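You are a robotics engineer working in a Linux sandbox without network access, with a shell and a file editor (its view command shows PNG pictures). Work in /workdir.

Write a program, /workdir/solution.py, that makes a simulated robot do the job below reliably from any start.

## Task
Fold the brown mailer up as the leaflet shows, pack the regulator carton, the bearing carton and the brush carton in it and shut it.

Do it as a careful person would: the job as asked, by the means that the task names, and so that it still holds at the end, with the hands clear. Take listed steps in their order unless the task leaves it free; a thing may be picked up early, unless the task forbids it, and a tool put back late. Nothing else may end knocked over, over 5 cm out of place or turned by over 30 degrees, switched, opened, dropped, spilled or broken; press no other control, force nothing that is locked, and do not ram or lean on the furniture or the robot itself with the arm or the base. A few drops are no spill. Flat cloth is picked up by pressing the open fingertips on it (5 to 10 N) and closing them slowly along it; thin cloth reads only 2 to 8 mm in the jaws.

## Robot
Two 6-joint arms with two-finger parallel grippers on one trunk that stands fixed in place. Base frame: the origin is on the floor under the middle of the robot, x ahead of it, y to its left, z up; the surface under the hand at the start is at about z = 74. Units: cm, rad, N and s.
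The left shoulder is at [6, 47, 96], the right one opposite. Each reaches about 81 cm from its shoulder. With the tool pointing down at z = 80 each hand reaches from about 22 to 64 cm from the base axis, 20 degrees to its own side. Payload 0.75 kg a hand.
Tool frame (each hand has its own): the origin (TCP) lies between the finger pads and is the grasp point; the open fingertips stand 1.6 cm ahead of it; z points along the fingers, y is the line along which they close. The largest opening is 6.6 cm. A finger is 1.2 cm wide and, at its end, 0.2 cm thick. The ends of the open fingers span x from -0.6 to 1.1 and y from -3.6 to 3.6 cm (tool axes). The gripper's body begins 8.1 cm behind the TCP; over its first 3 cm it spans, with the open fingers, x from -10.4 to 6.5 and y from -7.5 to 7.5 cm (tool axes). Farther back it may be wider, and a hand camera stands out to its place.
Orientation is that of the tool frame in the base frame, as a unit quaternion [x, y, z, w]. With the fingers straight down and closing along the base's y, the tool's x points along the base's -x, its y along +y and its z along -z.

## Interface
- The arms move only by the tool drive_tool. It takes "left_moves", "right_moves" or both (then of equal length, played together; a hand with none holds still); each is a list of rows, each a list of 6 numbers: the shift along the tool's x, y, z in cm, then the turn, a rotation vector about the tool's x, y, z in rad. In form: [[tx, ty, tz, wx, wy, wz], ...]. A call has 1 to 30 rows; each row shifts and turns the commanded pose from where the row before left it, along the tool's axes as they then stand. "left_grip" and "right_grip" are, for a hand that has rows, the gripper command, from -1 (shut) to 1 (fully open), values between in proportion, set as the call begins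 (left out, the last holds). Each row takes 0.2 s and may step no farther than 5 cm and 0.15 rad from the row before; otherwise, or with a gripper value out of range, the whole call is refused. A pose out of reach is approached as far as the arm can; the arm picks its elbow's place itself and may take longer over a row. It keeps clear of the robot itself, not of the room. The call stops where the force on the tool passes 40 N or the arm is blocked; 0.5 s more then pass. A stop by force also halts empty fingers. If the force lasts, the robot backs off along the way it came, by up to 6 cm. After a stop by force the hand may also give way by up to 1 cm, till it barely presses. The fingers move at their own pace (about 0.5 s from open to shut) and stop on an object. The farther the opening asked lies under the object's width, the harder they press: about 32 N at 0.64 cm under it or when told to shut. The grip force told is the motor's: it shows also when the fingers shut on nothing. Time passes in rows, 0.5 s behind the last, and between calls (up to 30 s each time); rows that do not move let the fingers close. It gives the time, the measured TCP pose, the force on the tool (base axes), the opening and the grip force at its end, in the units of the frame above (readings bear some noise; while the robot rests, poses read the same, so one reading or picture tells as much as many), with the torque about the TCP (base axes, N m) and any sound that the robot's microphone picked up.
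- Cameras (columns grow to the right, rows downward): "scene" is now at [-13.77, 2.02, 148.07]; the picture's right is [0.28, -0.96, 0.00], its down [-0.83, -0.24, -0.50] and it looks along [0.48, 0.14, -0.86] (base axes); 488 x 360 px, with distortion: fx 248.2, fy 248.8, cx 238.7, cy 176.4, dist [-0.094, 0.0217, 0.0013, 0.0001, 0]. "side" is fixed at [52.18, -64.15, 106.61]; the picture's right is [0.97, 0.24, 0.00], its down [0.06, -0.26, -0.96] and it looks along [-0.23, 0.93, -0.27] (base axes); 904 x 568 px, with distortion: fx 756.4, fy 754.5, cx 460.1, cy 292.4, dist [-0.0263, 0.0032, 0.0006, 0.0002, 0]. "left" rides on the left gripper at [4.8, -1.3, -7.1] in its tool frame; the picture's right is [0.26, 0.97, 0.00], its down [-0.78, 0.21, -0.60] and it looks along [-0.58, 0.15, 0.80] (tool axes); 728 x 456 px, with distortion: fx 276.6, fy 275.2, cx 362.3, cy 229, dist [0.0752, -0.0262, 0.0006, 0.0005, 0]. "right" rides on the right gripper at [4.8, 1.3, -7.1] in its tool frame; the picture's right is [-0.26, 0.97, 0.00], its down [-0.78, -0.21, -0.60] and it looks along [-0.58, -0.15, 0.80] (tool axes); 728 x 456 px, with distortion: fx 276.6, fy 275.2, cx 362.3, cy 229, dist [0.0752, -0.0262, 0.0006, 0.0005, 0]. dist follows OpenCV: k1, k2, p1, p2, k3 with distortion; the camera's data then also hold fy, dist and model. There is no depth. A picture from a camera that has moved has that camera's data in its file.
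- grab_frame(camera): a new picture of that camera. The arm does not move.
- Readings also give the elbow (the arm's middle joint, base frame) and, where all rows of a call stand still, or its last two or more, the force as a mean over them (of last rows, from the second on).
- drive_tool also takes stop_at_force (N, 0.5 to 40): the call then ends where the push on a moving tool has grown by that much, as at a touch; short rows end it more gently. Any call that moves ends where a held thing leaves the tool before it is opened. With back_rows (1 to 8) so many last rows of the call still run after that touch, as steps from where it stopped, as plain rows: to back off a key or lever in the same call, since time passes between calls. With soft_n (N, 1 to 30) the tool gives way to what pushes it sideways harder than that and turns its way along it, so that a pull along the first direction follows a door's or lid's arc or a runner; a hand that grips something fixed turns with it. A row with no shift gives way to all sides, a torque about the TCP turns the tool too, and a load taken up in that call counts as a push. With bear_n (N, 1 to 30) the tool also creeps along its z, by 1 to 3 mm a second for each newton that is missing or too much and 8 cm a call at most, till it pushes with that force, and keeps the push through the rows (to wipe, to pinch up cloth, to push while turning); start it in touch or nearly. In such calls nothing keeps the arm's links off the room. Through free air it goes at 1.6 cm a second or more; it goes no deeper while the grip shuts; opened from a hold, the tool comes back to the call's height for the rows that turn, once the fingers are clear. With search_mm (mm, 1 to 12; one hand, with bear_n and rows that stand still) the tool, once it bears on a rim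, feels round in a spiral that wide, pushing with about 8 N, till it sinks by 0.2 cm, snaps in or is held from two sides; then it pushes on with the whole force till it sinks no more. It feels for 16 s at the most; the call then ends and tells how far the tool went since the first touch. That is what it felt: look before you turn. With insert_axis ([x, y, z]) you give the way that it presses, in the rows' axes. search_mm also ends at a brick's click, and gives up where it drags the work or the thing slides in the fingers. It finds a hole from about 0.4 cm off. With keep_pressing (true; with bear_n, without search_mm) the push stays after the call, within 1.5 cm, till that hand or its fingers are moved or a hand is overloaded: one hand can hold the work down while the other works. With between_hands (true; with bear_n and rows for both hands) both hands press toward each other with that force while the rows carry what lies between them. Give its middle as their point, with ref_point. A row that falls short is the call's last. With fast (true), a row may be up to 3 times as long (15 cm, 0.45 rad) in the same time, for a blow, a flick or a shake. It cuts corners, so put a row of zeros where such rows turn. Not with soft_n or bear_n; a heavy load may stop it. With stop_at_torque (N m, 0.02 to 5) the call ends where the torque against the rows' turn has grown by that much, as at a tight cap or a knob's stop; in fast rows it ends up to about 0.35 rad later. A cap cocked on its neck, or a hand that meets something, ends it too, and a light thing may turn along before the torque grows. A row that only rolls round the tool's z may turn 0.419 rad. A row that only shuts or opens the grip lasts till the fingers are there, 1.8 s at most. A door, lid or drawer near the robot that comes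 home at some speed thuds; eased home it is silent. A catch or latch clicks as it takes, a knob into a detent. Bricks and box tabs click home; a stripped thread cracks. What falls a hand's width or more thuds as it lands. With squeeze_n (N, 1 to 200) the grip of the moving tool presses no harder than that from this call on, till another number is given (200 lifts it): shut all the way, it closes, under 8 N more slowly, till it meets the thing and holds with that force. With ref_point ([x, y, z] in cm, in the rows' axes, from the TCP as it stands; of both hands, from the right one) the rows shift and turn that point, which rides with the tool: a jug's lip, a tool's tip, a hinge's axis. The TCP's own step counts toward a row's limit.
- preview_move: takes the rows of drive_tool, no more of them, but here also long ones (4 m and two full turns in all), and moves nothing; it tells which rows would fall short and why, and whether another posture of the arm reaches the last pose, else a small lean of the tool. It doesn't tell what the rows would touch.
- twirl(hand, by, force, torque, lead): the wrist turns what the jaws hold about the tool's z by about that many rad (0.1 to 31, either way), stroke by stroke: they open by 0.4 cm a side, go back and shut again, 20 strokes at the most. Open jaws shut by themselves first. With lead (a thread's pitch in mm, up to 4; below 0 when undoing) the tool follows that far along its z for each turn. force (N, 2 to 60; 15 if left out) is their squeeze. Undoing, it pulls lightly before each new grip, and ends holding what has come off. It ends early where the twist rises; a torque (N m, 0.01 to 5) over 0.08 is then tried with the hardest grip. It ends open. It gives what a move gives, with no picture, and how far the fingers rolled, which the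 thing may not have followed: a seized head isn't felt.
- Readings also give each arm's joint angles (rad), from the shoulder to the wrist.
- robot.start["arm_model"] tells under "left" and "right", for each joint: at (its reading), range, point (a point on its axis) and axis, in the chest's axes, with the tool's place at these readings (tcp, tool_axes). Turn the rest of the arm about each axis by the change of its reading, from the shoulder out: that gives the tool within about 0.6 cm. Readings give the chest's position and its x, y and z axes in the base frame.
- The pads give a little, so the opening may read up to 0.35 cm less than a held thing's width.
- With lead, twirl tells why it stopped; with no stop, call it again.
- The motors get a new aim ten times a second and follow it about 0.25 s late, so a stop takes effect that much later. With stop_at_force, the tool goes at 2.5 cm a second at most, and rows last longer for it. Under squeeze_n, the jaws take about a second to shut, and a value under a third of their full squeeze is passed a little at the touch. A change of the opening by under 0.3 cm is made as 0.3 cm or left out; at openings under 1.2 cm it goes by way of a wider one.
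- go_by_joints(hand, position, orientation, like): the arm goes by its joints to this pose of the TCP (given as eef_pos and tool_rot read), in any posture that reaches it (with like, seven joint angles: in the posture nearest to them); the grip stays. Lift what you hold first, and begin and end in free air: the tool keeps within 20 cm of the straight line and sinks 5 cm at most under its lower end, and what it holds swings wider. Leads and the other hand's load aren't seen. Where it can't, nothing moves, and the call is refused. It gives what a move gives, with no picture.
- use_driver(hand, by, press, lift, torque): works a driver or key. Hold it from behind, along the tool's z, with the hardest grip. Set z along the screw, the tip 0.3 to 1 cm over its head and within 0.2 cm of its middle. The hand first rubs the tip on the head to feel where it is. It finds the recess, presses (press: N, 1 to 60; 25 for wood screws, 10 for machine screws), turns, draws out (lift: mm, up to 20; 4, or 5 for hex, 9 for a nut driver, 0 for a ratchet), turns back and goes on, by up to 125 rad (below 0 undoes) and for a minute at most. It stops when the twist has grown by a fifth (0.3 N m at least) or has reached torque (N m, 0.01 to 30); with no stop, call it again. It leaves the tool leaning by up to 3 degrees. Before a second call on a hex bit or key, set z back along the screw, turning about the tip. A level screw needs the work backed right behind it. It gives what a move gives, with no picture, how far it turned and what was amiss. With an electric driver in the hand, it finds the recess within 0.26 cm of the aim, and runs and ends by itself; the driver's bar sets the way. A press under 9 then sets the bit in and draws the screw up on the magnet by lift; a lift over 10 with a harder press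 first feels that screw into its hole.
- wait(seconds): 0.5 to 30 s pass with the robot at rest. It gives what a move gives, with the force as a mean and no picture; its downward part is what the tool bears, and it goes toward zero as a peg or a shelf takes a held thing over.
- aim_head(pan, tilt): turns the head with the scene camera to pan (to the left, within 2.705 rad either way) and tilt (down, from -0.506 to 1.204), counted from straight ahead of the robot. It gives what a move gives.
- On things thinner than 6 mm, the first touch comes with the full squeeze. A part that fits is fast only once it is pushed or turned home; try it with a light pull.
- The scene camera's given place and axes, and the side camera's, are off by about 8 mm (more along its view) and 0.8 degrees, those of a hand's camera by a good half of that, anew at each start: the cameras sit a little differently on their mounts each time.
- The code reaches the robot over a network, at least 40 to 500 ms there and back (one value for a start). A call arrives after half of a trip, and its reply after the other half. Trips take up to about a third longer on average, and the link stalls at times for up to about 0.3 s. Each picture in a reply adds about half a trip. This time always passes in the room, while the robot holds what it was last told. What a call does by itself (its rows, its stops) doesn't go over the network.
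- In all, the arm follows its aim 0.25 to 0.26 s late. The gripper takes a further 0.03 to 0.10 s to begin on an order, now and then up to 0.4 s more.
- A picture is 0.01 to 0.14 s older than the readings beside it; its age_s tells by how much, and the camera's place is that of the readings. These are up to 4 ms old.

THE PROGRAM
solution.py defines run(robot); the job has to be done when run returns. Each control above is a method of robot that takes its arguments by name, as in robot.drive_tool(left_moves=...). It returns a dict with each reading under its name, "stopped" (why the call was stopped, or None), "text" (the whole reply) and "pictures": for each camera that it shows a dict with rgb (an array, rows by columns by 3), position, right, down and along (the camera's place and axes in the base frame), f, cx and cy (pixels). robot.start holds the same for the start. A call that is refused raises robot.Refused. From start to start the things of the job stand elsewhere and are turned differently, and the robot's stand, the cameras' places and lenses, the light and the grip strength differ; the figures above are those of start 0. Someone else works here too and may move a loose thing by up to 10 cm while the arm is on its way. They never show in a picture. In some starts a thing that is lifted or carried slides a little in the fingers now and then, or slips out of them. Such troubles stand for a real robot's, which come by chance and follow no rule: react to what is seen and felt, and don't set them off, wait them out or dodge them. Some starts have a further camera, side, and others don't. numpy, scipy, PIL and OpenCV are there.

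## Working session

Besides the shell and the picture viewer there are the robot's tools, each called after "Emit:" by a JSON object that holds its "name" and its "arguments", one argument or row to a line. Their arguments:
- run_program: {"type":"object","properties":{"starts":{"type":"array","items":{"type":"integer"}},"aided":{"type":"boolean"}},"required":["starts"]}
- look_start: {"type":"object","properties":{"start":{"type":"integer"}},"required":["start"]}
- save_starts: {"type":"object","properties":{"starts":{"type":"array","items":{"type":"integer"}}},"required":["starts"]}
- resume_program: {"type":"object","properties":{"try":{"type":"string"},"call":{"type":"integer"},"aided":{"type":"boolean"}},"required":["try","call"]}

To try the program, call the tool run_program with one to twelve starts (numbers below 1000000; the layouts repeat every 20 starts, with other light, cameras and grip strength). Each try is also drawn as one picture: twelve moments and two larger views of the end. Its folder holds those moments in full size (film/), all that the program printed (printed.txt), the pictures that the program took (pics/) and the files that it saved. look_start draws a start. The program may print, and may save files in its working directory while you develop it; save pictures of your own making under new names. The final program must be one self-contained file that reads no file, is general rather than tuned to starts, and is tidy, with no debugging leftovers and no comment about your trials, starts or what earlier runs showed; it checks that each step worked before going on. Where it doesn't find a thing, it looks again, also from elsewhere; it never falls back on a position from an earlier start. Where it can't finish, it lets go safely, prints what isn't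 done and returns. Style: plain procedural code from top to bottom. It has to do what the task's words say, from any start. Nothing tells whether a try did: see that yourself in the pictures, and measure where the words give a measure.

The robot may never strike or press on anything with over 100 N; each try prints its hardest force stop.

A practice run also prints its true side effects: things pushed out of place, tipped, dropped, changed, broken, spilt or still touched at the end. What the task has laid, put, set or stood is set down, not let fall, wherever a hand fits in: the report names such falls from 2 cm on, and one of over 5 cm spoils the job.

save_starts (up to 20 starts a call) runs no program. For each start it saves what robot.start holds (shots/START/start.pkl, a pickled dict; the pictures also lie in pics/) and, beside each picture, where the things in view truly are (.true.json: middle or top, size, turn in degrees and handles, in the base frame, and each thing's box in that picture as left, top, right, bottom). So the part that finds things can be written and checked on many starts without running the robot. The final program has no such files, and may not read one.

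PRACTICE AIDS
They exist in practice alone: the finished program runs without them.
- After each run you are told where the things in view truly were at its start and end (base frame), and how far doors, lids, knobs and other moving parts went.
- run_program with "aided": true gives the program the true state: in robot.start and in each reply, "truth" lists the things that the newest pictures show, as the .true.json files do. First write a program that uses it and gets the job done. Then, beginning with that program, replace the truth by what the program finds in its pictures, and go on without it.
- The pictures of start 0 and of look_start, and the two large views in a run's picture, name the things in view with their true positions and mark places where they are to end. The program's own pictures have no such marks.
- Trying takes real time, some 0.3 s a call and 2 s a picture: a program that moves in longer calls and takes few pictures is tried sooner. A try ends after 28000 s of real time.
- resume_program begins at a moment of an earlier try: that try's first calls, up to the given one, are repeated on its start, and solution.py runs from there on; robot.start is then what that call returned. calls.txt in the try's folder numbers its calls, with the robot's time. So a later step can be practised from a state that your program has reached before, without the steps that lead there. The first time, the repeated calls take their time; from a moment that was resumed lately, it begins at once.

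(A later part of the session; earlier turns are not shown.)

```bash
cd /workdir && sed -n 470,945p mailer.py
```

```text
def shoot(camera):
    picture = S['robot'].grab_frame(camera=camera)['pictures'][camera]
    q = joints(camera) - S['offset'][camera] if camera in SIDE else None
    return {**picture, **colours(picture['rgb']), 'camera': camera, 'q': q}


def lens(pic, errors=None):
    """A function that takes points to the picture's pixels, and the camera's true position."""
    camera = pic['camera']
    errors = S['estimate'][ERRORS_OF[camera]] if errors is None else errors
    eye = pic['position']
    mount = axes = np.column_stack([pic['right'], pic['down'], pic['along']])
    if camera in SIDE:
        (p0, R0), (p, mount) = tcp_at(camera, pic['q']), tcp_at(camera, pic['q'] + errors[:6])
        eye, axes = p + mount @ R0.T @ (eye - p0), mount @ R0.T @ axes
    eye, axes = eye + mount @ errors[-6:-3], Rotation.from_rotvec(mount @ errors[-3:]).as_matrix() @ axes
    k1, k2, p1, p2, k3 = pic['dist']

    def project(points):
        seen = (points - eye) @ axes
        depth = np.maximum(seen[..., 2], 0.5)
        x, y = seen[..., 0] / depth, seen[..., 1] / depth
        r = np.minimum(x * x + y * y, 2.9)
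        gain, within = 1 + r * (k1 + r * (k2 + r * k3)), r < 2.9
        column = x * gain + within * (2 * p1 * x * y + p2 * (r + 2 * x * x))
        row = y * gain + within * (p1 * (r + 2 * y * y) + 2 * p2 * x * y)
        return np.stack([pic['f'] * column + pic['cx'], pic['fy'] * row + pic['cy']], -1)

    return project, eye


def sample(image, pixels, outside=0.0):
    return map_coordinates(image.astype(np.float32), [pixels[..., 1], pixels[..., 0]], order=1, cval=outside)


def plan_view(pic, image, height=0):
    """A picture's content on the grid of the bench."""
    return sample(image, lens(pic)[0](GRID + height * UP))


def cell_of(points):
    return (points[..., 1::-1] - GRID[0, 0, 1::-1]) * 2


def value_at(points, chart):
    return sample(chart, cell_of(points))


def disc(cells):
    return cv2.getStructuringElement(cv2.MORPH_ELLIPSE, (cells, cells))


def silhouette(project, place, angles, shape):
    mask = np.zeros(shape, np.uint8)
    for name in PANELS:
        cv2.fillPoly(mask, [(project(rim_points(name, place, angles)) * 4).round().astype(np.int32)], 1, shift=2)
    return mask


def misfit(pic, project, place, angles):
    """The share of the mailer's expected silhouette that the picture contradicts."""
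    mask = silhouette(project, place, angles, pic['card'].shape)
    margin = 8 if pic['camera'] in SIDE else 4
    narrow, wide = np.ones((margin + 1,) * 2), np.ones((6 * margin + 1,) * 2)
    inside, around = cv2.erode(mask, narrow) > 0, cv2.dilate(mask, wide) > cv2.dilate(mask, narrow)
    return (pic['bench'][inside].sum() + pic['card'][around].sum()) / (pic['card'][inside].sum() + 1)


def outline(project, eye, place, angles, shape, skip):
    """The points on the mailer's silhouette: their panels, places in the blank, pixels and normals."""
    parts = []
    for name, (points, along, use) in RIMS.items():
        R, t = placed(name, place, angles)
        out, to_eye = np.cross(along, UP), (eye - t) @ R - points
        points = points + np.outer(MID_CARD * np.sign(to_eye[:, 2]) * ((to_eye * out).sum(1) < 0), UP)
        pixels, ahead, beyond = [project((points + 0.1 * d) @ R.T + t) for d in (0, along, out)]
        normals = (ahead - pixels)[:, ::-1] * (1, -1)
        normals /= np.linalg.norm(normals, axis=1)[:, None] + 1e-9
        normals *= np.sign(((beyond - pixels) * normals).sum(1))[:, None]
        if name not in skip:
            parts.append((np.full(use.sum(), name), points[use], pixels[use], normals[use]))
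    names, points, pixels, normals = [np.concatenate(column) for column in zip(*parts)]
    mask = silhouette(project, place, angles, shape)
    free = ((sample(mask, pixels + 3 * normals, 1) < 0.3) & (sample(mask, pixels + 6 * normals, 1) < 0.3)
            & (sample(mask, pixels - 3 * normals) > 0.7))
    return names[free], points[free], pixels[free], normals[free]


def find_edges(pic, pixels, normals, reach):
    """Where card meets bench along each normal: whether it does, and how many pixels off."""
    offsets = np.arange(-reach - 3, reach + 3.1, 0.5)
    lines = pixels[:, None] + normals[:, None] * offsets[:, None]
    offsets, level = offsets[6:-6], sample(pic['edge'], lines)
    fitting = (sample(pic['card'], lines) > 0.5)[:, :-12] & (sample(pic['bench'], lines) > 0.5)[:, 12:]
    drop = level[:, 4:-8] - level[:, 8:-4]
    i, j = np.arange(len(drop)), (drop * fitting * (1 - 0.4 * abs(offsets) / reach)).argmax(1)
    good = fitting[i, j] & (drop[i, j] > 5) & (j > 0) & (j < len(offsets) - 1)
    j = np.clip(j, 1, len(offsets) - 2)
    bend = np.minimum(drop[i, j - 1] - 2 * drop[i, j] + drop[i, j + 1], -1e-3)
    return good, offsets[j] + np.clip(0.25 * (drop[i, j - 1] - drop[i, j + 1]) / bend, -1, 1)


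def locate(pic, loose, learn, skip):
    """Fit the mailer to a picture, as one step of a Kalman filter, and tell whether it fits.

    loose names the folds to be measured, each with its uncertainty. With learn, the errors of the
    camera and its arm are kept as well.
    """
    on_hand = pic['camera'] in SIDE
    own = np.arange(33)[ERRORS_OF[pic['camera']]]
    start = np.r_[S['place'], S['estimate'][3:], np.zeros(6), [S['angles'][name] for name in loose]]
    wobble = [0.05] * 3 + [0.003 if on_hand else 0.0003] * 3
    prior = np.diag(np.r_[np.zeros(33), wobble, list(loose.values())] ** 2)
    prior[:33, :33] = S['covariance']
    trust = np.linalg.inv(prior)

    def model(x):
        errors = x[own]
        errors[-6:] += x[33:39]
        return *lens(pic, errors), x[:3], {**S['angles'], **dict(zip(loose, x[39:]))}

    def pixels_of(x, names, points):
        project, _, place, angles = model(x)
        world = np.zeros_like(points)
        for name in set(names):
            R, t = placed(name, place, angles)
            world[names == name] = points[names == name] @ R.T + t
        return project(world)

    x = start.copy()
    for reach in (36, 28, 20, 12, 8, 5, 3, 3) if on_hand else (8, 6, 4, 3, 2, 2):
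        rim = outline(*model(x), pic['card'].shape, skip)
        good, miss = find_edges(pic, *rim[2:], reach)
        if good.sum() < 12:
            return False
        names, points, pixels, normals, miss = [column[good] for column in (*rim, miss)]
        slopes = np.zeros((len(points), len(x)))
        for i in (0, 1, 2, *own, *range(33, len(x))):
            slopes[:, i] = ((pixels_of(x + 1e-4 * np.eye(len(x))[i], names, points) - pixels) * normals).sum(1) / 1e-4
        change, scale = np.zeros(len(x)), max(0.8, reach / 5)
        for leeway in (3, 2, 1, 1, 1, 1):
            weights = 0.3 / scale ** 2 / (1 + ((miss - slopes @ change) / (scale * leeway)) ** 2)
            information = slopes.T @ (slopes * weights[:, None]) + trust
            change = np.linalg.solve(information, slopes.T @ (weights * miss) + trust @ (start - x))
        x += change
    project, _, place, angles = model(x)
    if (abs(miss - slopes @ change) < 1.5).sum() < 20 or misfit(pic, project, place, angles) > 0.12:
        return False
    covariance = np.linalg.inv(information)
    S['place'] = place
    for name, spread in zip(loose, np.sqrt(np.diag(covariance))[39:]):
        if spread < loose[name] / 3:
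            S['angles'][name] = angles[name]
    if learn:
        S['estimate'], S['covariance'] = x[:33], covariance[:33, :33]
        for h in SIDE:
            S['aim'][h] = S['aim'][h] + x[ERRORS_OF[h]][:6] - S['offset'][h]
            S['offset'][h] = x[ERRORS_OF[h]][:6]
    else:
        S['covariance'][:3, :3] = covariance[:3, :3]
    return True


def reconsider(pic, doubts):
    """Take over any of these other states of the folds that suits the picture clearly better."""
    project, before = lens(pic)[0], S['angles']

    def agreement(angles):
        inside = silhouette(project, S['place'], angles, pic['card'].shape) > 0
        return pic['card'][inside].sum() - pic['bench'][inside].sum()

    for doubt in doubts:
        if agreement({**S['angles'], **doubt}) > 1.012 * agreement(S['angles']):
            S['angles'] = {**S['angles'], **doubt}
    return S['angles'] is not before


def unsure(shift, yaw):
    """Allow for the mailer having moved."""
    S['covariance'][:3] = 0
    S['covariance'][:, :3] = 0
    S['covariance'][:3, :3] = np.diag(vec(shift, shift, yaw) ** 2)


def find_mailer(pic, span):
    """The score and place of the best match of the mailer, turned by up to span from where it was."""
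    view = cv2.copyMakeBorder(plan_view(pic, pic['card']) - plan_view(pic, pic['bench']), *[80] * 4,
                              cv2.BORDER_CONSTANT)
    eye, best = lens(pic)[1], (0, None)

    def project(points):
        on_bench = eye + (points - eye) * (TABLE - eye[2]) / (points[:, 2:] - eye[2])
        return cell_of(on_bench) - cell_of(S['place']) + 80

    for yaw in S['place'][2] + np.radians(np.arange(-span, span, 3)):
        shape = silhouette(project, vec(*S['place'][:2], yaw), S['angles'], (161, 161))
        pattern = (2.0 * shape - cv2.dilate(shape, np.ones((9, 9)))).astype(np.float32)
        score = cv2.matchTemplate(view, pattern, cv2.TM_CCORR) / shape.sum()
        cell = np.unravel_index(score.argmax(), score.shape)
        if score[cell] > best[0]:
            best = score[cell], vec(*GRID[cell][:2], yaw)
    return best


def chart_bench(pic):
    """How far each cell of the grid lies inside the bench's edge."""
    top = (plan_view(pic, pic['bench'] | pic['card']) > 0.5).astype(np.uint8)
    _, labels, stats, _ = cv2.connectedComponentsWithStats(cv2.morphologyEx(top, cv2.MORPH_OPEN, np.ones((5, 5))))
    cells = np.argwhere(labels == 1 + stats[1:, cv2.CC_STAT_AREA].argmax())[:, ::-1].astype(np.int32)
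    bench = cv2.fillConvexPoly(np.zeros_like(top), cv2.convexHull(cells), 1)
    return (cv2.distanceTransform(bench, cv2.DIST_L2, 5) - cv2.distanceTransform(1 - bench, cv2.DIST_L2, 5)) / 2


def chart_things(pic, inland):
    """A height for all else on the bench. Large white things are stands, which rise from their near edge."""
    things = (plan_view(pic, pic['bench'] | pic['card']) < 0.5).astype(np.uint8)
    things = cv2.morphologyEx(things, cv2.MORPH_OPEN, disc(4))
    white = ((plan_view(pic, pic['paper']) > 0.5) & (inland > 0)).astype(np.uint8)
    white = cv2.morphologyEx(cv2.morphologyEx(white, cv2.MORPH_CLOSE, disc(3)), cv2.MORPH_OPEN, disc(3))
    stands, off_foot = np.zeros_like(white), np.ones_like(white)
    for contour in cv2.findContours(white, cv2.RETR_EXTERNAL, cv2.CHAIN_APPROX_SIMPLE)[0]:
        if cv2.contourArea(contour) < 250:
            continue
        hull = cv2.approxPolyDP(cv2.convexHull(contour), 2, True)[:, 0]
        cv2.fillConvexPoly(stands, hull, 1)
        for a, b in zip(hull, np.roll(hull, -1, 0)):
            if unit((b - a)[::-1] * (1, -1)) @ unit(cell_of(pic['position']) - (a + b) / 2) > 0.7:
                cv2.line(off_foot, a.tolist(), b.tolist(), 0)
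    tall = cv2.dilate(stands * np.minimum(1.1 * cv2.distanceTransform(off_foot, cv2.DIST_L2, 3), 28), disc(7))
    return np.maximum(2.5 * (things | stands) * (inland > 1.2), tall)


def find_carton(pic, kind, near):
    """The score and place of the best match of a carton and its label, close to near if that is given."""
    project, (length, breadth, height) = lens(pic)[0], CARTONS[kind]
    body, label = [cv2.blur(plan_view(pic, pic[colour], height), (9, 9)) for colour in (kind, 'label')]
    on_paper = cv2.blur(plan_view(pic, pic['paper'] | pic['card'], height), (25, 25)) > 0.6
    hint = np.sqrt(np.maximum(body * label, 0)) * ~on_paper
    if near is not None:
        hint *= np.linalg.norm(GRID[..., :2] - near[:2], axis=-1) < 14
    if hint.max() < 0.08:
        return -1, None
    guess = GRID[np.unravel_index(hint.argmax(), hint.shape)]
    window = project(guess + vec(*product((-7, 7), (-7, 7), (0, height))))
    low, high = np.maximum(window.min(0), 0).astype(int), np.minimum(window.max(0), pic['card'].shape[::-1]).astype(int)
    stride = max(1, int(np.sqrt(np.prod(high - low) / 6000)))
    rows, columns = np.mgrid[low[1]:high[1]:stride, low[0]:high[0]:stride].reshape(2, -1)
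    other = np.any([pic[colour] for colour in ('card', *CARTONS) if colour != kind], 0) + 0.05
    as_body = (pic[kind] - 0.3 * pic['label'] - 0.6 * pic['bench'] - other)[rows, columns]
    as_label = (pic['label'] - 0.3 * pic[kind] - 1.0 * pic['bench'] - other)[rows, columns]
    pixels = np.c_[columns, rows]
    sticker = vec(*product((-0.45 * length, 0.45 * length), (-0.18 * breadth, 0.41 * breadth), (height,)))

    def hull_of(points):
        return cv2.convexHull(project(points).astype(np.float32))[:, 0]

    def covered(points):
        hull = hull_of(points)
        sides = np.roll(hull, -1, 0) - hull
        normals = sides[:, ::-1] * (1, -1) / (np.linalg.norm(sides, axis=1)[:, None] + 1e-6)
        return np.clip(0.5 - (pixels @ normals.T - (hull * normals).sum(1)).max(1) / (1.5 * stride), 0, 1)

    def cost(spot):
        label = sticker @ rz(spot[2]).T + vec(*spot[:2], TABLE)
        return (as_body - as_label) @ covered(label) - as_body @ covered(cuboid(kind, spot))

    shifts = np.linspace(-3, 3, 5)
    seeds = sorted(vec(*guess[:2], 0) + vec(*product(shifts, shifts, np.arange(12) * np.pi / 6)), key=cost)[:4]
    if near is not None:
        seeds += [near, near + UP * np.pi]
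    simplex = np.vstack([np.zeros(3), np.diag([1, 1, 0.3])])
    fits = [minimize(cost, seed, method='Nelder-Mead',
                     options={'initial_simplex': seed + simplex, 'xatol': 0.02, 'fatol': 0.5}) for seed in seeds]
    best = min(fits, key=lambda fit: fit.fun)
    return -best.fun * stride ** 2 / (cv2.contourArea(hull_of(cuboid(kind, best.x))) + 1), best.x


# ---------------------------------------------------------------- keeping clear

# The gripper from its fingertips, in the tool's axes: its corners, and balls (x, y, z, radius) that cover it.
CORNERS = vec(*[(x, y * k, z) for k in (-1, 1) for x, y, z in (
    (3.5, 7.5, -9.6), (-3.5, 7.5, -9.6), (3.5, 7.5, -12), (-3.5, 7.5, -12), (6.5, 2.8, -9.6), (6.5, 2.8, -11.6),
    (-8, 2.7, -10.9), (-12, 2.7, -10.9), (-12, 2.7, -15.6), (3, 4, -5.3), (-2.6, 4, -5.3))])
BALLS = vec((0, -3.3, -2.5, 2), (0, 3.3, -2.5, 2), (0, -3.1, -6.5, 3), (0, 3.1, -6.5, 3), (0, -4.5, -11, 3.6),
            (0, 0, -11, 3.6), (0, 4.5, -11, 3.6), (4.1, 0, -10.6, 2.6), (-6, 0, -13, 3.3), (-9.3, 0, -13.3, 3.6),
            (0, 0, -16, 3.6), (0, 0, -21.6, 3.6))
BEAM_X, BEAM_Z = 17.7, 83.3  # the upper front edge of the robot's own beam
SQUARE = rz(-np.pi / 2)  # the axes of a mailer that faces the robot


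def parked(h):
    return vec(30, -33 * SIDE[h], 96), SQUARE @ tool(h, 0, 5, 100)


def headroom(pose):
    """How far the gripper stays off the things on the bench and the robot's beam."""
    points = CORNERS @ pose[1].T + pose[0]
    off_beam = np.hypot(np.maximum(points[:, 0] - BEAM_X, 0), np.maximum(points[:, 2] - BEAM_Z, 0)) - 0.9
    return min((points[:, 2] - TABLE - value_at(points, S['heights'])).min(), off_beam.min())


def raised_panels(place=None, angles=None):
    """A search tree of the points of the mailer that stand off the bench."""
    place, angles = (S['place'], S['angles']) if place is None else (place, angles)
    rims = [rim_points(name, place, angles) for name in PANELS]
    points = np.vstack(rims + [(rim + rim.mean(0)) / 2 for rim in rims])
    return cKDTree(np.vstack([points[points[:, 2] > TABLE + 1], np.zeros(3)]))


def gap(h, pose, panels, load=0):
    """How far the gripper, the forearm and a load of that radius stay off the mailer."""
    q = joints_for(h, pose)
    if q is None:
        return -9
    elbow, wrist = links(h, q)[:2]
    centres = np.vstack([BALLS[:, :3] @ pose[1].T + pose[0], np.linspace(wrist, elbow, 9)[1:], pose[0] + UP * load / 2])
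    return (panels.query(centres)[0] - np.r_[BALLS[:, 3], [3.4] * 8, load]).min()


def routes(h, goal):
    """Lists of joint angles that lead to a pose: straight, over the top, and by ever wider detours."""
    def high(pose, z):
        return vec(*pose[0][:2], max(pose[0][2], z)), pose[1]

    start, first, last = aim(h)[:2], S['aim'][h], solve(h, goal)
    midway = shoulder(h) + unit((start[0] + goal[0] - 2 * shoulder(h)) * (1, 1, 0)) * 42 - 6 * UP, parked(h)[1]
    for stops in ([], [high(start, 88), high(goal, 88)], [midway], [high(start, 90), parked(h)]):
        if all(reaches(h, stop, 0.5) for stop in stops):
            yield [first, *[solve(h, stop) for stop in stops], last]
    for rise, aside, share, roll in product((0.05, 0.2, 0.35), (0.12, 0.25, 0.4), (0.2, 0.55), (0, 0.5, 1)):
        q = first + (last - first) * vec(*[share] * 5, roll) - (aside, rise, 0, 0, 0, 0)
        yield [first, q, last]


def travel(h, goal, jaws=None, load=0):
    """Go to a pose by the first route that is clear, or else by the clearest."""
    def clearance(pose):
        return min(headroom(pose), gap(h, pose, panels, load),
                   pose[0][2] - TABLE - value_at(pose[0][None], S['heights'])[0] - load / 3)

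    panels, best = raised_panels(), (np.inf, [])
    for route in routes(h, goal):
        path = [pose for a, b in zip(route, route[1:]) for pose in swing(h, a, b, 0.09)]
        risk = sum(max(0, 0.8 - clearance(pose)) ** 2 for pose in path)
        if risk < 0.8 * best[0]:
            best = risk, path
        if risk < 0.1:
            break
    return move(h, best[1] + [goal[:2]], jaws, step=4.0, free=True)


def park(h):
    if np.linalg.norm(tip(h)[0] - parked(h)[0]) > 4:
        travel(h, parked(h), OPEN)


# ---------------------------------------------------------------- looking

# Places for the mailer: where the left hand reaches its flat tuck flap, where the lid can be raised by
# that flap, where both hands reach all round it, and where both reach into the tray.
HANDY, NEAR = vec(27, 10, -1.2), vec(30, 18, -np.pi / 2)
FOLDING, PACKING = vec(38.5, 7, -np.pi / 2), vec(33.2, 1.8, -np.pi / 2)


def sight(camera, loose=None, doubts=(), learn=False, skip=()):
    """Take a picture and find the mailer in it, close to where it is thought to be."""
    pic = shoot(camera)
    found = locate(pic, loose or {}, learn, skip)
    return locate(pic, loose or {}, learn, skip) if reconsider(pic, doubts) else found


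def search(loose=None, doubts=(), span=45, learn=False):
    """Find the mailer wherever it lies with the head's camera, turning the head if need be."""
    pan, tilt = S['robot'].start['head pan, tilt']
    for shift in (0, 0.4, -0.4):
        if shift:
            S['robot'].aim_head(pan=pan + shift, tilt=tilt)
        pic = shoot('scene')
        score, place = find_mailer(pic, span)
        if score > 0.25:
            S['place'] = place
            unsure(1, 0.06)
            reconsider(pic, doubts)
            locate(pic, loose or {}, learn, ())
            return pic
    raise Stuck('the mailer is not to be seen')


def watch_pose(h):
    return at(vec(SIDE[h] * 21, -2.5, 15), tool(h, 0, 28, 90))


def glance(h, loose=None, doubts=(), pose=None):
    """Measure the mailer with a hand's camera from beside it. If it is not there, search and look again."""
    for attempt in (1, 2, 3):
        goto(h, at(*pose) if pose else watch_pose(h), OPEN)
        unsure(0.6, 0.04)
        if sight(h, {name: spread * attempt for name, spread in (loose or {}).items()}, doubts, learn=True):
            break
        before = S['place']
        pic = search(loose, doubts)
        if attempt == 1 and is_at(before):
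            S['place'] = before
    else:
        if misfit(pic, lens(pic)[0], S['place'], S['angles']) > 0.15:
            raise Stuck('the mailer does not look as it should')
    S['place_for'][h] = S['place']


def is_at(place):
    return np.linalg.norm((S['place'] - place) * (1, 1, 15)) < 2


def inland(u, v, place):
    """How far a point of the mailer would lie inside the bench's edge."""
    return value_at((rz(place[2]) @ vec(u, v, 0) + place)[None], S['inland'])[0]


def survey():
    """Find the blank, calibrate both arms on it, chart the bench and choose where to work."""
    for h in sorted(SIDE, key=lambda h: tip(h)[0][1] * SIDE[h]):
        goto(h, parked(h), OPEN)
    pic = search(span=180, learn=True)
    x, y, _ = at(5 * V, np.eye(3))[0]
    for h, s in SIDE.items():
        centre = vec(np.clip(x, 33, 38), -s * np.clip(-s * y, -8, 22), TABLE)
        for u, v, distance, *attitude in ((8, 0, 21, 0, 5, 0), (2, 6, 22, 15, 42, 25), (2, -3, 24, -5, 57, 80),
                                          (13, 0, 18, 0, 12, 90), (9, -2, 15, -10, 8, 150)):
            R = SQUARE @ tool(h, *attitude)
            pose = centre + SQUARE @ vec(s * u, v, 0) - distance * R[:, 2], R
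            if reaches(h, pose):
                goto(h, pose)
                if not sight(h, learn=True):
                    search()
                    sight(h, learn=True)
        goto(h, parked(h))
    S['inland'] = chart_bench(pic)
    S['things'] = S['heights'] = chart_things(pic, S['inland'])
    for name, first, shift, u, v, margin in (('folding', FOLDING, (1.7, 1.2, 0), 14.8, 0, 6),
                                             ('packing', PACKING, (2.8, -0.2, 0), 3, -5, 5.5)):
        places = np.linspace(first, first + shift, 9)
        S[name] = next((place for place in places if inland(u, v, place) > margin), places[-1])


def spy(camera, kind, near=None, least=0.4):
    """A carton's place in a new picture, with the yaw closest to near's; None if it scores less than least."""
    score, spot = find_carton(shoot(camera), kind, near)
    if score < least:
        return None
    period = np.pi / 2 if CARTONS[kind][0] == CARTONS[kind][1] else np.pi
    return spot if near is None else spot + UP * period * round((near[2] - spot[2]) / period)


def seek(kind):
    """Find a carton anywhere on the bench: with the head's camera, else with the hands'.

    To the head, a carton is a few blurred pixels. A faint match will do, since a hand looks again before it grips.
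    """
    for h in SIDE:
        park(h)
    spot = spy('scene', kind, least=0)
    for yaw, h in product((-40, -75), ('right', 'left')):
        if spot is None:
            goto(h, (parked(h)[0] + vec(6, 8 * SIDE[h], 0), SQUARE @ tool(h, yaw, 50, 90)))
            spot = spy(h, kind)
            goto(h, parked(h))
    if spot is None:
        spot = spy('scene', kind, least=-0.3)
    if spot is None:
        raise Stuck(f'the {kind} carton is not to be seen')
    S['cartons'][kind] = spot


# ---------------------------------------------------------------- handling the cartons

SLOTS = {'regulator': (-3.0, 0.5, 0.3), 'bearing': (-3.2, -1.1, 2.3), 'brush': (3.8, -0.7, 0.3)}
```

```bash
cd /workdir && sed -n 945,1265p mailer.py
```

```text
SLOTS = {'regulator': (-3.0, 0.5, 0.3), 'bearing': (-3.2, -1.1, 2.3), 'brush': (3.8, -0.7, 0.3)}
SKEWS = {'regulator': (0,), 'bearing': (0, -10, 10), 'brush': (0, -12, 12, -22, 22)}
PACKING_V = -1.5  # where the fingers enter the tray, so that the gripper misses the lid


def paint(chart, points, value=1):
    cv2.fillConvexPoly(chart, cv2.convexHull((cell_of(points) * 4).round().astype(np.int32)), value, shift=2)


def chart_cartons(but=None):
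    S['heights'] = S['things'].copy()
    for kind, spot in S['cartons'].items():
        if kind != but:
            paint(S['heights'], cuboid(kind, spot), CARTONS[kind][2])


def footprints(kind, spots, ends=0.0, sides=0.0):
    """Points that cover a carton at each of these places, with a margin at its ends and its sides."""
    half = vec(*CARTONS[kind][:2]) / 2 + (ends, sides)
    u, v = (vec(*product(np.linspace(-1, 1, 11), np.linspace(-1, 1, 9))) * half).T
    c, s = np.cos(spots[:, 2:]), np.sin(spots[:, 2:])
    return np.stack([spots[:, :1] + c * u - s * v, spots[:, 1:2] + s * u + c * v], -1)


def on_bench(kind, spots):
    return (value_at(spots, S['inland']) > 2.8) & (value_at(footprints(kind, spots), S['inland']).min(1) > -1)


def free_spots(kind, banned):
    """All places where a carton and the fingers beside it have room."""
    chart_cartons(but=kind)
    taken = ((S['heights'] > 0.5) | (banned > 0) | (S['inland'] < 0)).astype(np.uint8)
    free = cv2.dilate(taken, disc(int(2 * CARTONS[kind][1]) | 1)) == 0
    spots = vec(*[(x, y, yaw) for x, y, _ in GRID[::2, ::2][free[::2, ::2]] if x < 72
                  for yaw in np.radians(np.arange(-180, 180, 22.5))]).reshape(-1, 3)
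    spots = spots[on_bench(kind, spots) & (value_at(footprints(kind, spots, 1.1, 1.1), banned).max(1) < 0.5)]
    return spots[value_at(footprints(kind, spots, 1.2, 2), S['heights']).max(1) < 0.5]


def astride(yaw, lean, mount, tilt=0):
    """Fingers on either side of a carton, the hand leaning along it."""
    along = rz(yaw)[:, 0]
    return turn(along, tilt) @ pointing(UP * cos(lean) + along * sin(lean), along * mount)


def over(pose):
    return lifted(pose, 3, 5)


def workable(h, pose, panels, spare=1.3):
    return all(reaches(h, p, spare) and headroom(p) > 0.9 and gap(h, p, panels) > 0.8 for p in (pose, over(pose)))


def grasp_pose(job, spot):
    """The hand's pose with the carton at this place."""
    p = vec(*spot[:2], job['height']) + job['along'] * rz(spot[2])[:, 0]
    return p, astride(spot[2], job['lean'], job['mount'], job['tilt'])


def grasps(kind, spot):
    """The ways to take a carton, the most upright and square ones first."""
    chart_cartons(but=kind)
    panels, (length, breadth, _) = raised_panels(), CARTONS[kind]
    ways = product((0, 12, 22, 30, 38, 45), SKEWS[kind], (0, -8, 8), range(0, 360, 90 if length == breadth else 180),
                   (-1, 1), SIDE)
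    for lean, skew, tilt, yaw, mount, h in sorted(ways, key=lambda way: way[0] + 2 * abs(way[1]) + 4 * abs(way[2])):
        job = dict(hand=h, lean=lean, mount=mount, tilt=tilt, height=TABLE + 0.65 + 0.5 * sin(lean),
                   along=(SLOTS[kind][1] - PACKING_V) * mount - 0.7 * sin(lean))
        p, R = job['pose'] = grasp_pose(job, spot + UP * np.radians(yaw + skew))
        fingers = p + np.outer((-1, 1), R[:, 1]) * (breadth / 2 + 0.8)
        if workable(h, job['pose'], panels) and value_at(fingers, S['heights']).max() < 1.5:
            yield job


def plan_shift(kind, spot, banned):
    """A grasp and a place near by where the carton is out of the way and can be fetched again later."""
    spots, jobs, tried = free_spots(kind, banned), [], set()
    obstacles = raised_panels(), raised_panels(S['packing'], TRAY)
    for job in grasps(kind, spot):
        h, lean = job['hand'], job['lean']
        if (h, lean, job['mount']) in tried:
            continue
        tried.add((h, lean, job['mount']))
        to_arm = shoulder(h)[:2] - spots[:, :2]
        far = np.linalg.norm(to_arm, axis=1)
        facing = (to_arm[:, 0] * np.cos(spots[:, 2]) + to_arm[:, 1] * np.sin(spots[:, 2])) / far
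        cost = np.linalg.norm(spots[:, :2] - spot[:2], axis=1) + 0.7 * np.maximum(far - 54, 0) + 0.3 * lean - 2 * facing
        order = np.argsort(cost)
        for i in order[(far < 58.5 + 21 * sin(lean) * facing)[order]][:500]:
            if all(workable(h, grasp_pose(job, spots[i]), panels, 2) for panels in obstacles):
                jobs.append(dict(job, goal=spots[i], cost=cost[i]))
                break
    return min(jobs, key=lambda job: job['cost'], default=None)


def plan_rake(kind, spot):
    """A way to draw a carton 8 cm closer with a fingertip on its top."""
    chart_cartons(but=kind)
    panels = raised_panels()
    for heights, beyond, lean, aside, h in product((S['heights'], S['things']), (0.9, 0.2), (20, 28, 35, 42, 48),
                                                   (0, 15, -15, 30, -30, 45, -45), SIDE):
        yaw = np.arctan2(*(shoulder(h)[:2] - spot[:2])[::-1]) + np.radians(aside)
        pose = vec(*spot[:2], TABLE + CARTONS[kind][2] + 0.3) - beyond * rz(yaw)[:, 0], astride(yaw, lean, -1)
        end = pose[0] + 8 * rz(yaw)[:, 0], astride(yaw, lean - 8, -1)
        lane = spot + np.outer((3, 5.5, 8), rz(yaw)[:, 0])
        if (workable(h, pose, panels, 1.0) and workable(h, end, panels, 1.0) and on_bench(kind, lane).all()
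                and value_at(footprints(kind, lane, 0.5, 0.5), heights).max() < 0.5):
            return dict(hand=h, pose=pose, end=end, goal=lane[-1])
    return None


def approach(kind, plan):
    """Bring a hand over a carton and plan anew from its camera's view. None if there is no plan."""
    for _ in range(6):
        spot = S['cartons'][kind]
        job = plan(spot)
        if job is None:
            return None
        h, higher = job['hand'], lifted(job['pose'], 3, 11)
        chart_cartons()
        park(OTHER[h])
        travel(h, over(job['pose']), OPEN)
        seen = spy(h, kind, spot)
        if seen is None and reaches(h, higher, 0.5):
            move(h, [higher], free=True)
            seen = spy(h, kind, spot)
            move(h, [over(job['pose'])], free=True)
        if seen is None:
            seek(kind)
            continue
        S['cartons'][kind] = seen
        job = plan(seen)
        if (job and job['hand'] == h and np.linalg.norm(over(job['pose'])[0] - tip(h)[0]) < 2.5
                and np.linalg.norm(rotation_between(job['pose'][1], tip(h)[1])) < 0.5):
            return job
    raise Stuck(f'there is no steady view of the {kind} carton')


def holds(h, kind):
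    return abs(width(h) - CARTONS[kind][1] + 0.1) < 0.55


def lower_onto(kind, job, jaws):
    """Lower the fingers to a job's pose, unless a last look shows that the carton lies elsewhere."""
    h, spot = job['hand'], S['cartons'][kind]
    descend(h, job['pose'], (3.5, 2.0), jaws)
    seen = spy(h, kind, spot)
    if seen is not None and np.linalg.norm((seen - spot) * (1, 1, 3)) > 1.4:
        S['cartons'][kind] = seen
        return False
    descend(h, job['pose'], (0.9, 0))
    return tip(h)[0][2] < job['pose'][0][2] + 0.6


def pick(kind, job):
    """Grip a carton and lift it a little; let go and back off if that fails."""
    h, pose = job['hand'], job['pose']
    if lower_onto(kind, job, min(OPEN, CARTONS[kind][1] + 2.2)):
        move(h, [tip(h)] * 6, SHUT, squeeze_n=25)
        job['height'] = tip(h)[0][2]
        if holds(h, kind) and move(h, [lifted(pose, 4.6)], step=1.2, free=True) and holds(h, kind):
            S['carrier'] = h
            return True
    move(h, [tip(h)] * 3 + [over(pose)], OPEN, free=True, squeeze_n=200)
    return False


def put(kind, h, pose, way, dip=0):
    """Carry a carton along a way, set it down at a pose, and tell whether it was in the fingers till then.

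    A carton that hangs lower at one end by dip is pressed level between loosened fingers.
    """
    arrived = travel(h, way[0], load=CARTONS[kind][0] / 2) and move(h, way, step=2.5, free=True)
    if holds(h, kind):
        if not arrived:
            raise Stuck(f'the way with the {kind} carton is blocked')
        top = way[-1][0][2] - pose[0][2]
        descend(h, pose, [top - 1.2] + [z + dip for z in (3.5, 1.5, 0.6, -0.15) if z + dip < top - 2])
        if dip > 0.3:
            move(h, [aim(h)] * 2, SHUT, squeeze_n=7)
            for force in (6, 10):
                if tip(h)[0][2] > pose[0][2] + 0.1:
                    move(h, [(*pose[:2], -force * UP)], step=0.4)
    done = holds(h, kind)
    if done:
        move(h, [aim(h)[:2]] * 3 + [lifted(pose, 2)], CARTONS[kind][1] + 0.6, step=1)
    S['carrier'] = None
    move(h, [way[-1]], CARTONS[kind][1] + 0.6, free=True, squeeze_n=200)
    return done


def rake(kind):
    job = approach(kind, lambda spot: plan_rake(kind, spot))
    if job is None:
        raise Stuck(f'the {kind} carton is out of reach')
    h = job['hand']
    lower_onto(kind, job, SHUT)
    if tip(h)[0][2] < job['pose'][0][2] + 1.2:
        move(h, [(*lifted(job['pose'], -0.3), -6 * UP)] * 2, step=0.4)
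        press(h, -9 * UP)
        level = tip(h)[0][2] - job['pose'][0][2]
        if level > -0.9:
            move(h, [(*lifted(job['end'], level), -7 * UP)], step=0.8)
            S['cartons'][kind] = job['goal']
    lift_off(h, 3)
    move(h, [lifted(aim(h), 1, 5)], OPEN, free=True)
    seen = spy(h, kind, S['cartons'][kind])
    if seen is not None:
        S['cartons'][kind] = seen


def shift_carton(kind, banned):
    """Try to move a carton out of a zone; False if no hand has a way to."""
    job = approach(kind, lambda spot: plan_shift(kind, spot, banned))
    if job and pick(kind, job):
        pose = grasp_pose(job, job['goal'])
        if put(kind, job['hand'], pose, [lifted(pose, 4.6)]):
            S['cartons'][kind] = job['goal']
        else:
            seek(kind)
    return job is not None


def swept_zone():
    """Where the blank will pass on its way to the folding place, and where the hands will work there."""
    def paint_strip(place, us, vs):
        paint(zone, vec(*product(us, vs, (0,))) @ rz(place[2]).T + place)

    zone, start = np.zeros(GRID.shape[:2], np.uint8), S['place']
    if not tuck_in_reach():
        paint_strip(start, (20, 27), (-5, 3))
        start = HANDY
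    stops = S['place'], start, vec(*NEAR[:2], start[2]), NEAR, S['folding']
    for a, b in zip(stops, stops[1:]):
        for place, name in product(np.linspace(a, b, 16), PANELS):
            if a is not NEAR or name not in LID_PANELS:
                paint(zone, rim_points(name, place, {'tuck': 80}))
    paint_strip(S['folding'], (-25.5, 25.5), (-6.5, 6.5))
    paint_strip(S['folding'], (-16.5, 16.5), (-15, 10.5))
    return zone


def clear_bench():
    """Move the cartons that lie where the blank has to go."""
    for kind, size in CARTONS.items():
        seek(kind)
        distance = np.linalg.norm(GRID[..., :2] - S['cartons'][kind][:2] - (0.8, 0), axis=-1)
        S['things'][(distance < np.hypot(*size[:2]) / 2 + 1.8) & (S['things'] < 3)] = 0
    search()
    zone = swept_zone()
    banned = zone.copy()
    for name in PANELS:
        paint(banned, rim_points(name, S['place'], {}))
    for _ in range(9):
        todo = [kind for kind, spot in S['cartons'].items()
                if value_at(footprints(kind, spot[None], 0.7, 0.7), zone).max() > 0.5]
        if not todo:
            chart_cartons()
            for h in SIDE:
                park(h)
            return
        todo.sort(key=lambda kind: min(np.linalg.norm((S['cartons'][kind] - shoulder(h))[:2]) for h in SIDE))
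        if not any(shift_carton(kind, banned) for kind in todo):
            rake(todo[0])
    raise Stuck('the cartons lie in the way of the mailer')


def seen_in_tray(h, kind):
    """How many square centimetres of a carton's colour a hand's camera sees in the tray."""
    pic = shoot(h)
    points = vec(*product(np.arange(-7.5, 7.5, 0.25), np.arange(-5, 5, 0.25), (SLOTS[kind][2] + CARTONS[kind][2],)))
    return sample(pic[kind], lens(pic)[0](points @ rz(S['place'][2]).T + vec(*S['place'][:2], TABLE))).sum() / 16


def check_tray(h):
    """Measure the tray with a hand, and with the other one as well if it has moved."""
    before = S['place_for'][h]
    glance(h, {'lid': 5})
    if np.linalg.norm((S['place'] - before) * (1, 1, 10)) > 0.6:
        park(h)
        travel(OTHER[h], watch_pose(OTHER[h]), OPEN)
        glance(OTHER[h], {'lid': 5})


def pack(kind):
    """Fetch a carton and set it in its slot. Whatever its lean at the grasp, the hand comes in nearly upright."""
    u, v, z = SLOTS[kind]
    R = turn(V, -7 * np.sign(u)) @ leaning(U, 0, -V)
    for _ in range(7):
        job = approach(kind, lambda spot: next(grasps(kind, spot), None))
        if job is None:
            rake(kind)
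        elif pick(kind, job):
            h, lean = job['hand'], job['lean']
            S['place'] = S['place_for'][h]
            low = job['height'] - TABLE - 0.6 * (1 - cos(lean)) + 0.15
            dip = (CARTONS[kind][0] / 2 + (v - PACKING_V) * job['mount']) * sin(lean) - 1.3 * (1 - cos(lean))
            way = [at(p + (low + dip) * UP, R) for p in (vec(SIDE[h] * 19, -3, 4), vec(SIDE[h] * 16, -3, 8.3),
                                                         vec(SIDE[h] * 3, PACKING_V, 8.3), vec(u, PACKING_V, 7.6))]
            done = put(kind, h, at(vec(u, PACKING_V, z + low), R), way, dip)
            done = seen_in_tray(h, kind) > 2 or done
            move(h, way[::-1], free=True)
            check_tray(h)
            if done:
                del S['cartons'][kind]
                return
            seek(kind)
    raise Stuck(f'the {kind} carton does not stay in the fingers')


# ---------------------------------------------------------------- getting under the flat panels

# For the panels that are pried up: a point of the free edge, the way out from the hinge, the length,
# and where the gripper's bulky side points, and its lean that way.
EDGES = {'tuck': (vec(-2, 29.72, 0), V, 6.21, U, 0), 'front': (vec(-3, -12.55, 0), -V, 6.9, -U, 0),
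         'left_inner': (vec(-23.18, -1.2, 0), -U, 6.78, V, 0), 'right_inner': (vec(23.18, -1.2, 0), U, 6.78, V, -12)}
SPARE = 0.25  # how far off a panel's edge a finger comes down
PRIED = 9  # the angle from which a finger gets under a panel


def straddle(h, panel, spare):
```

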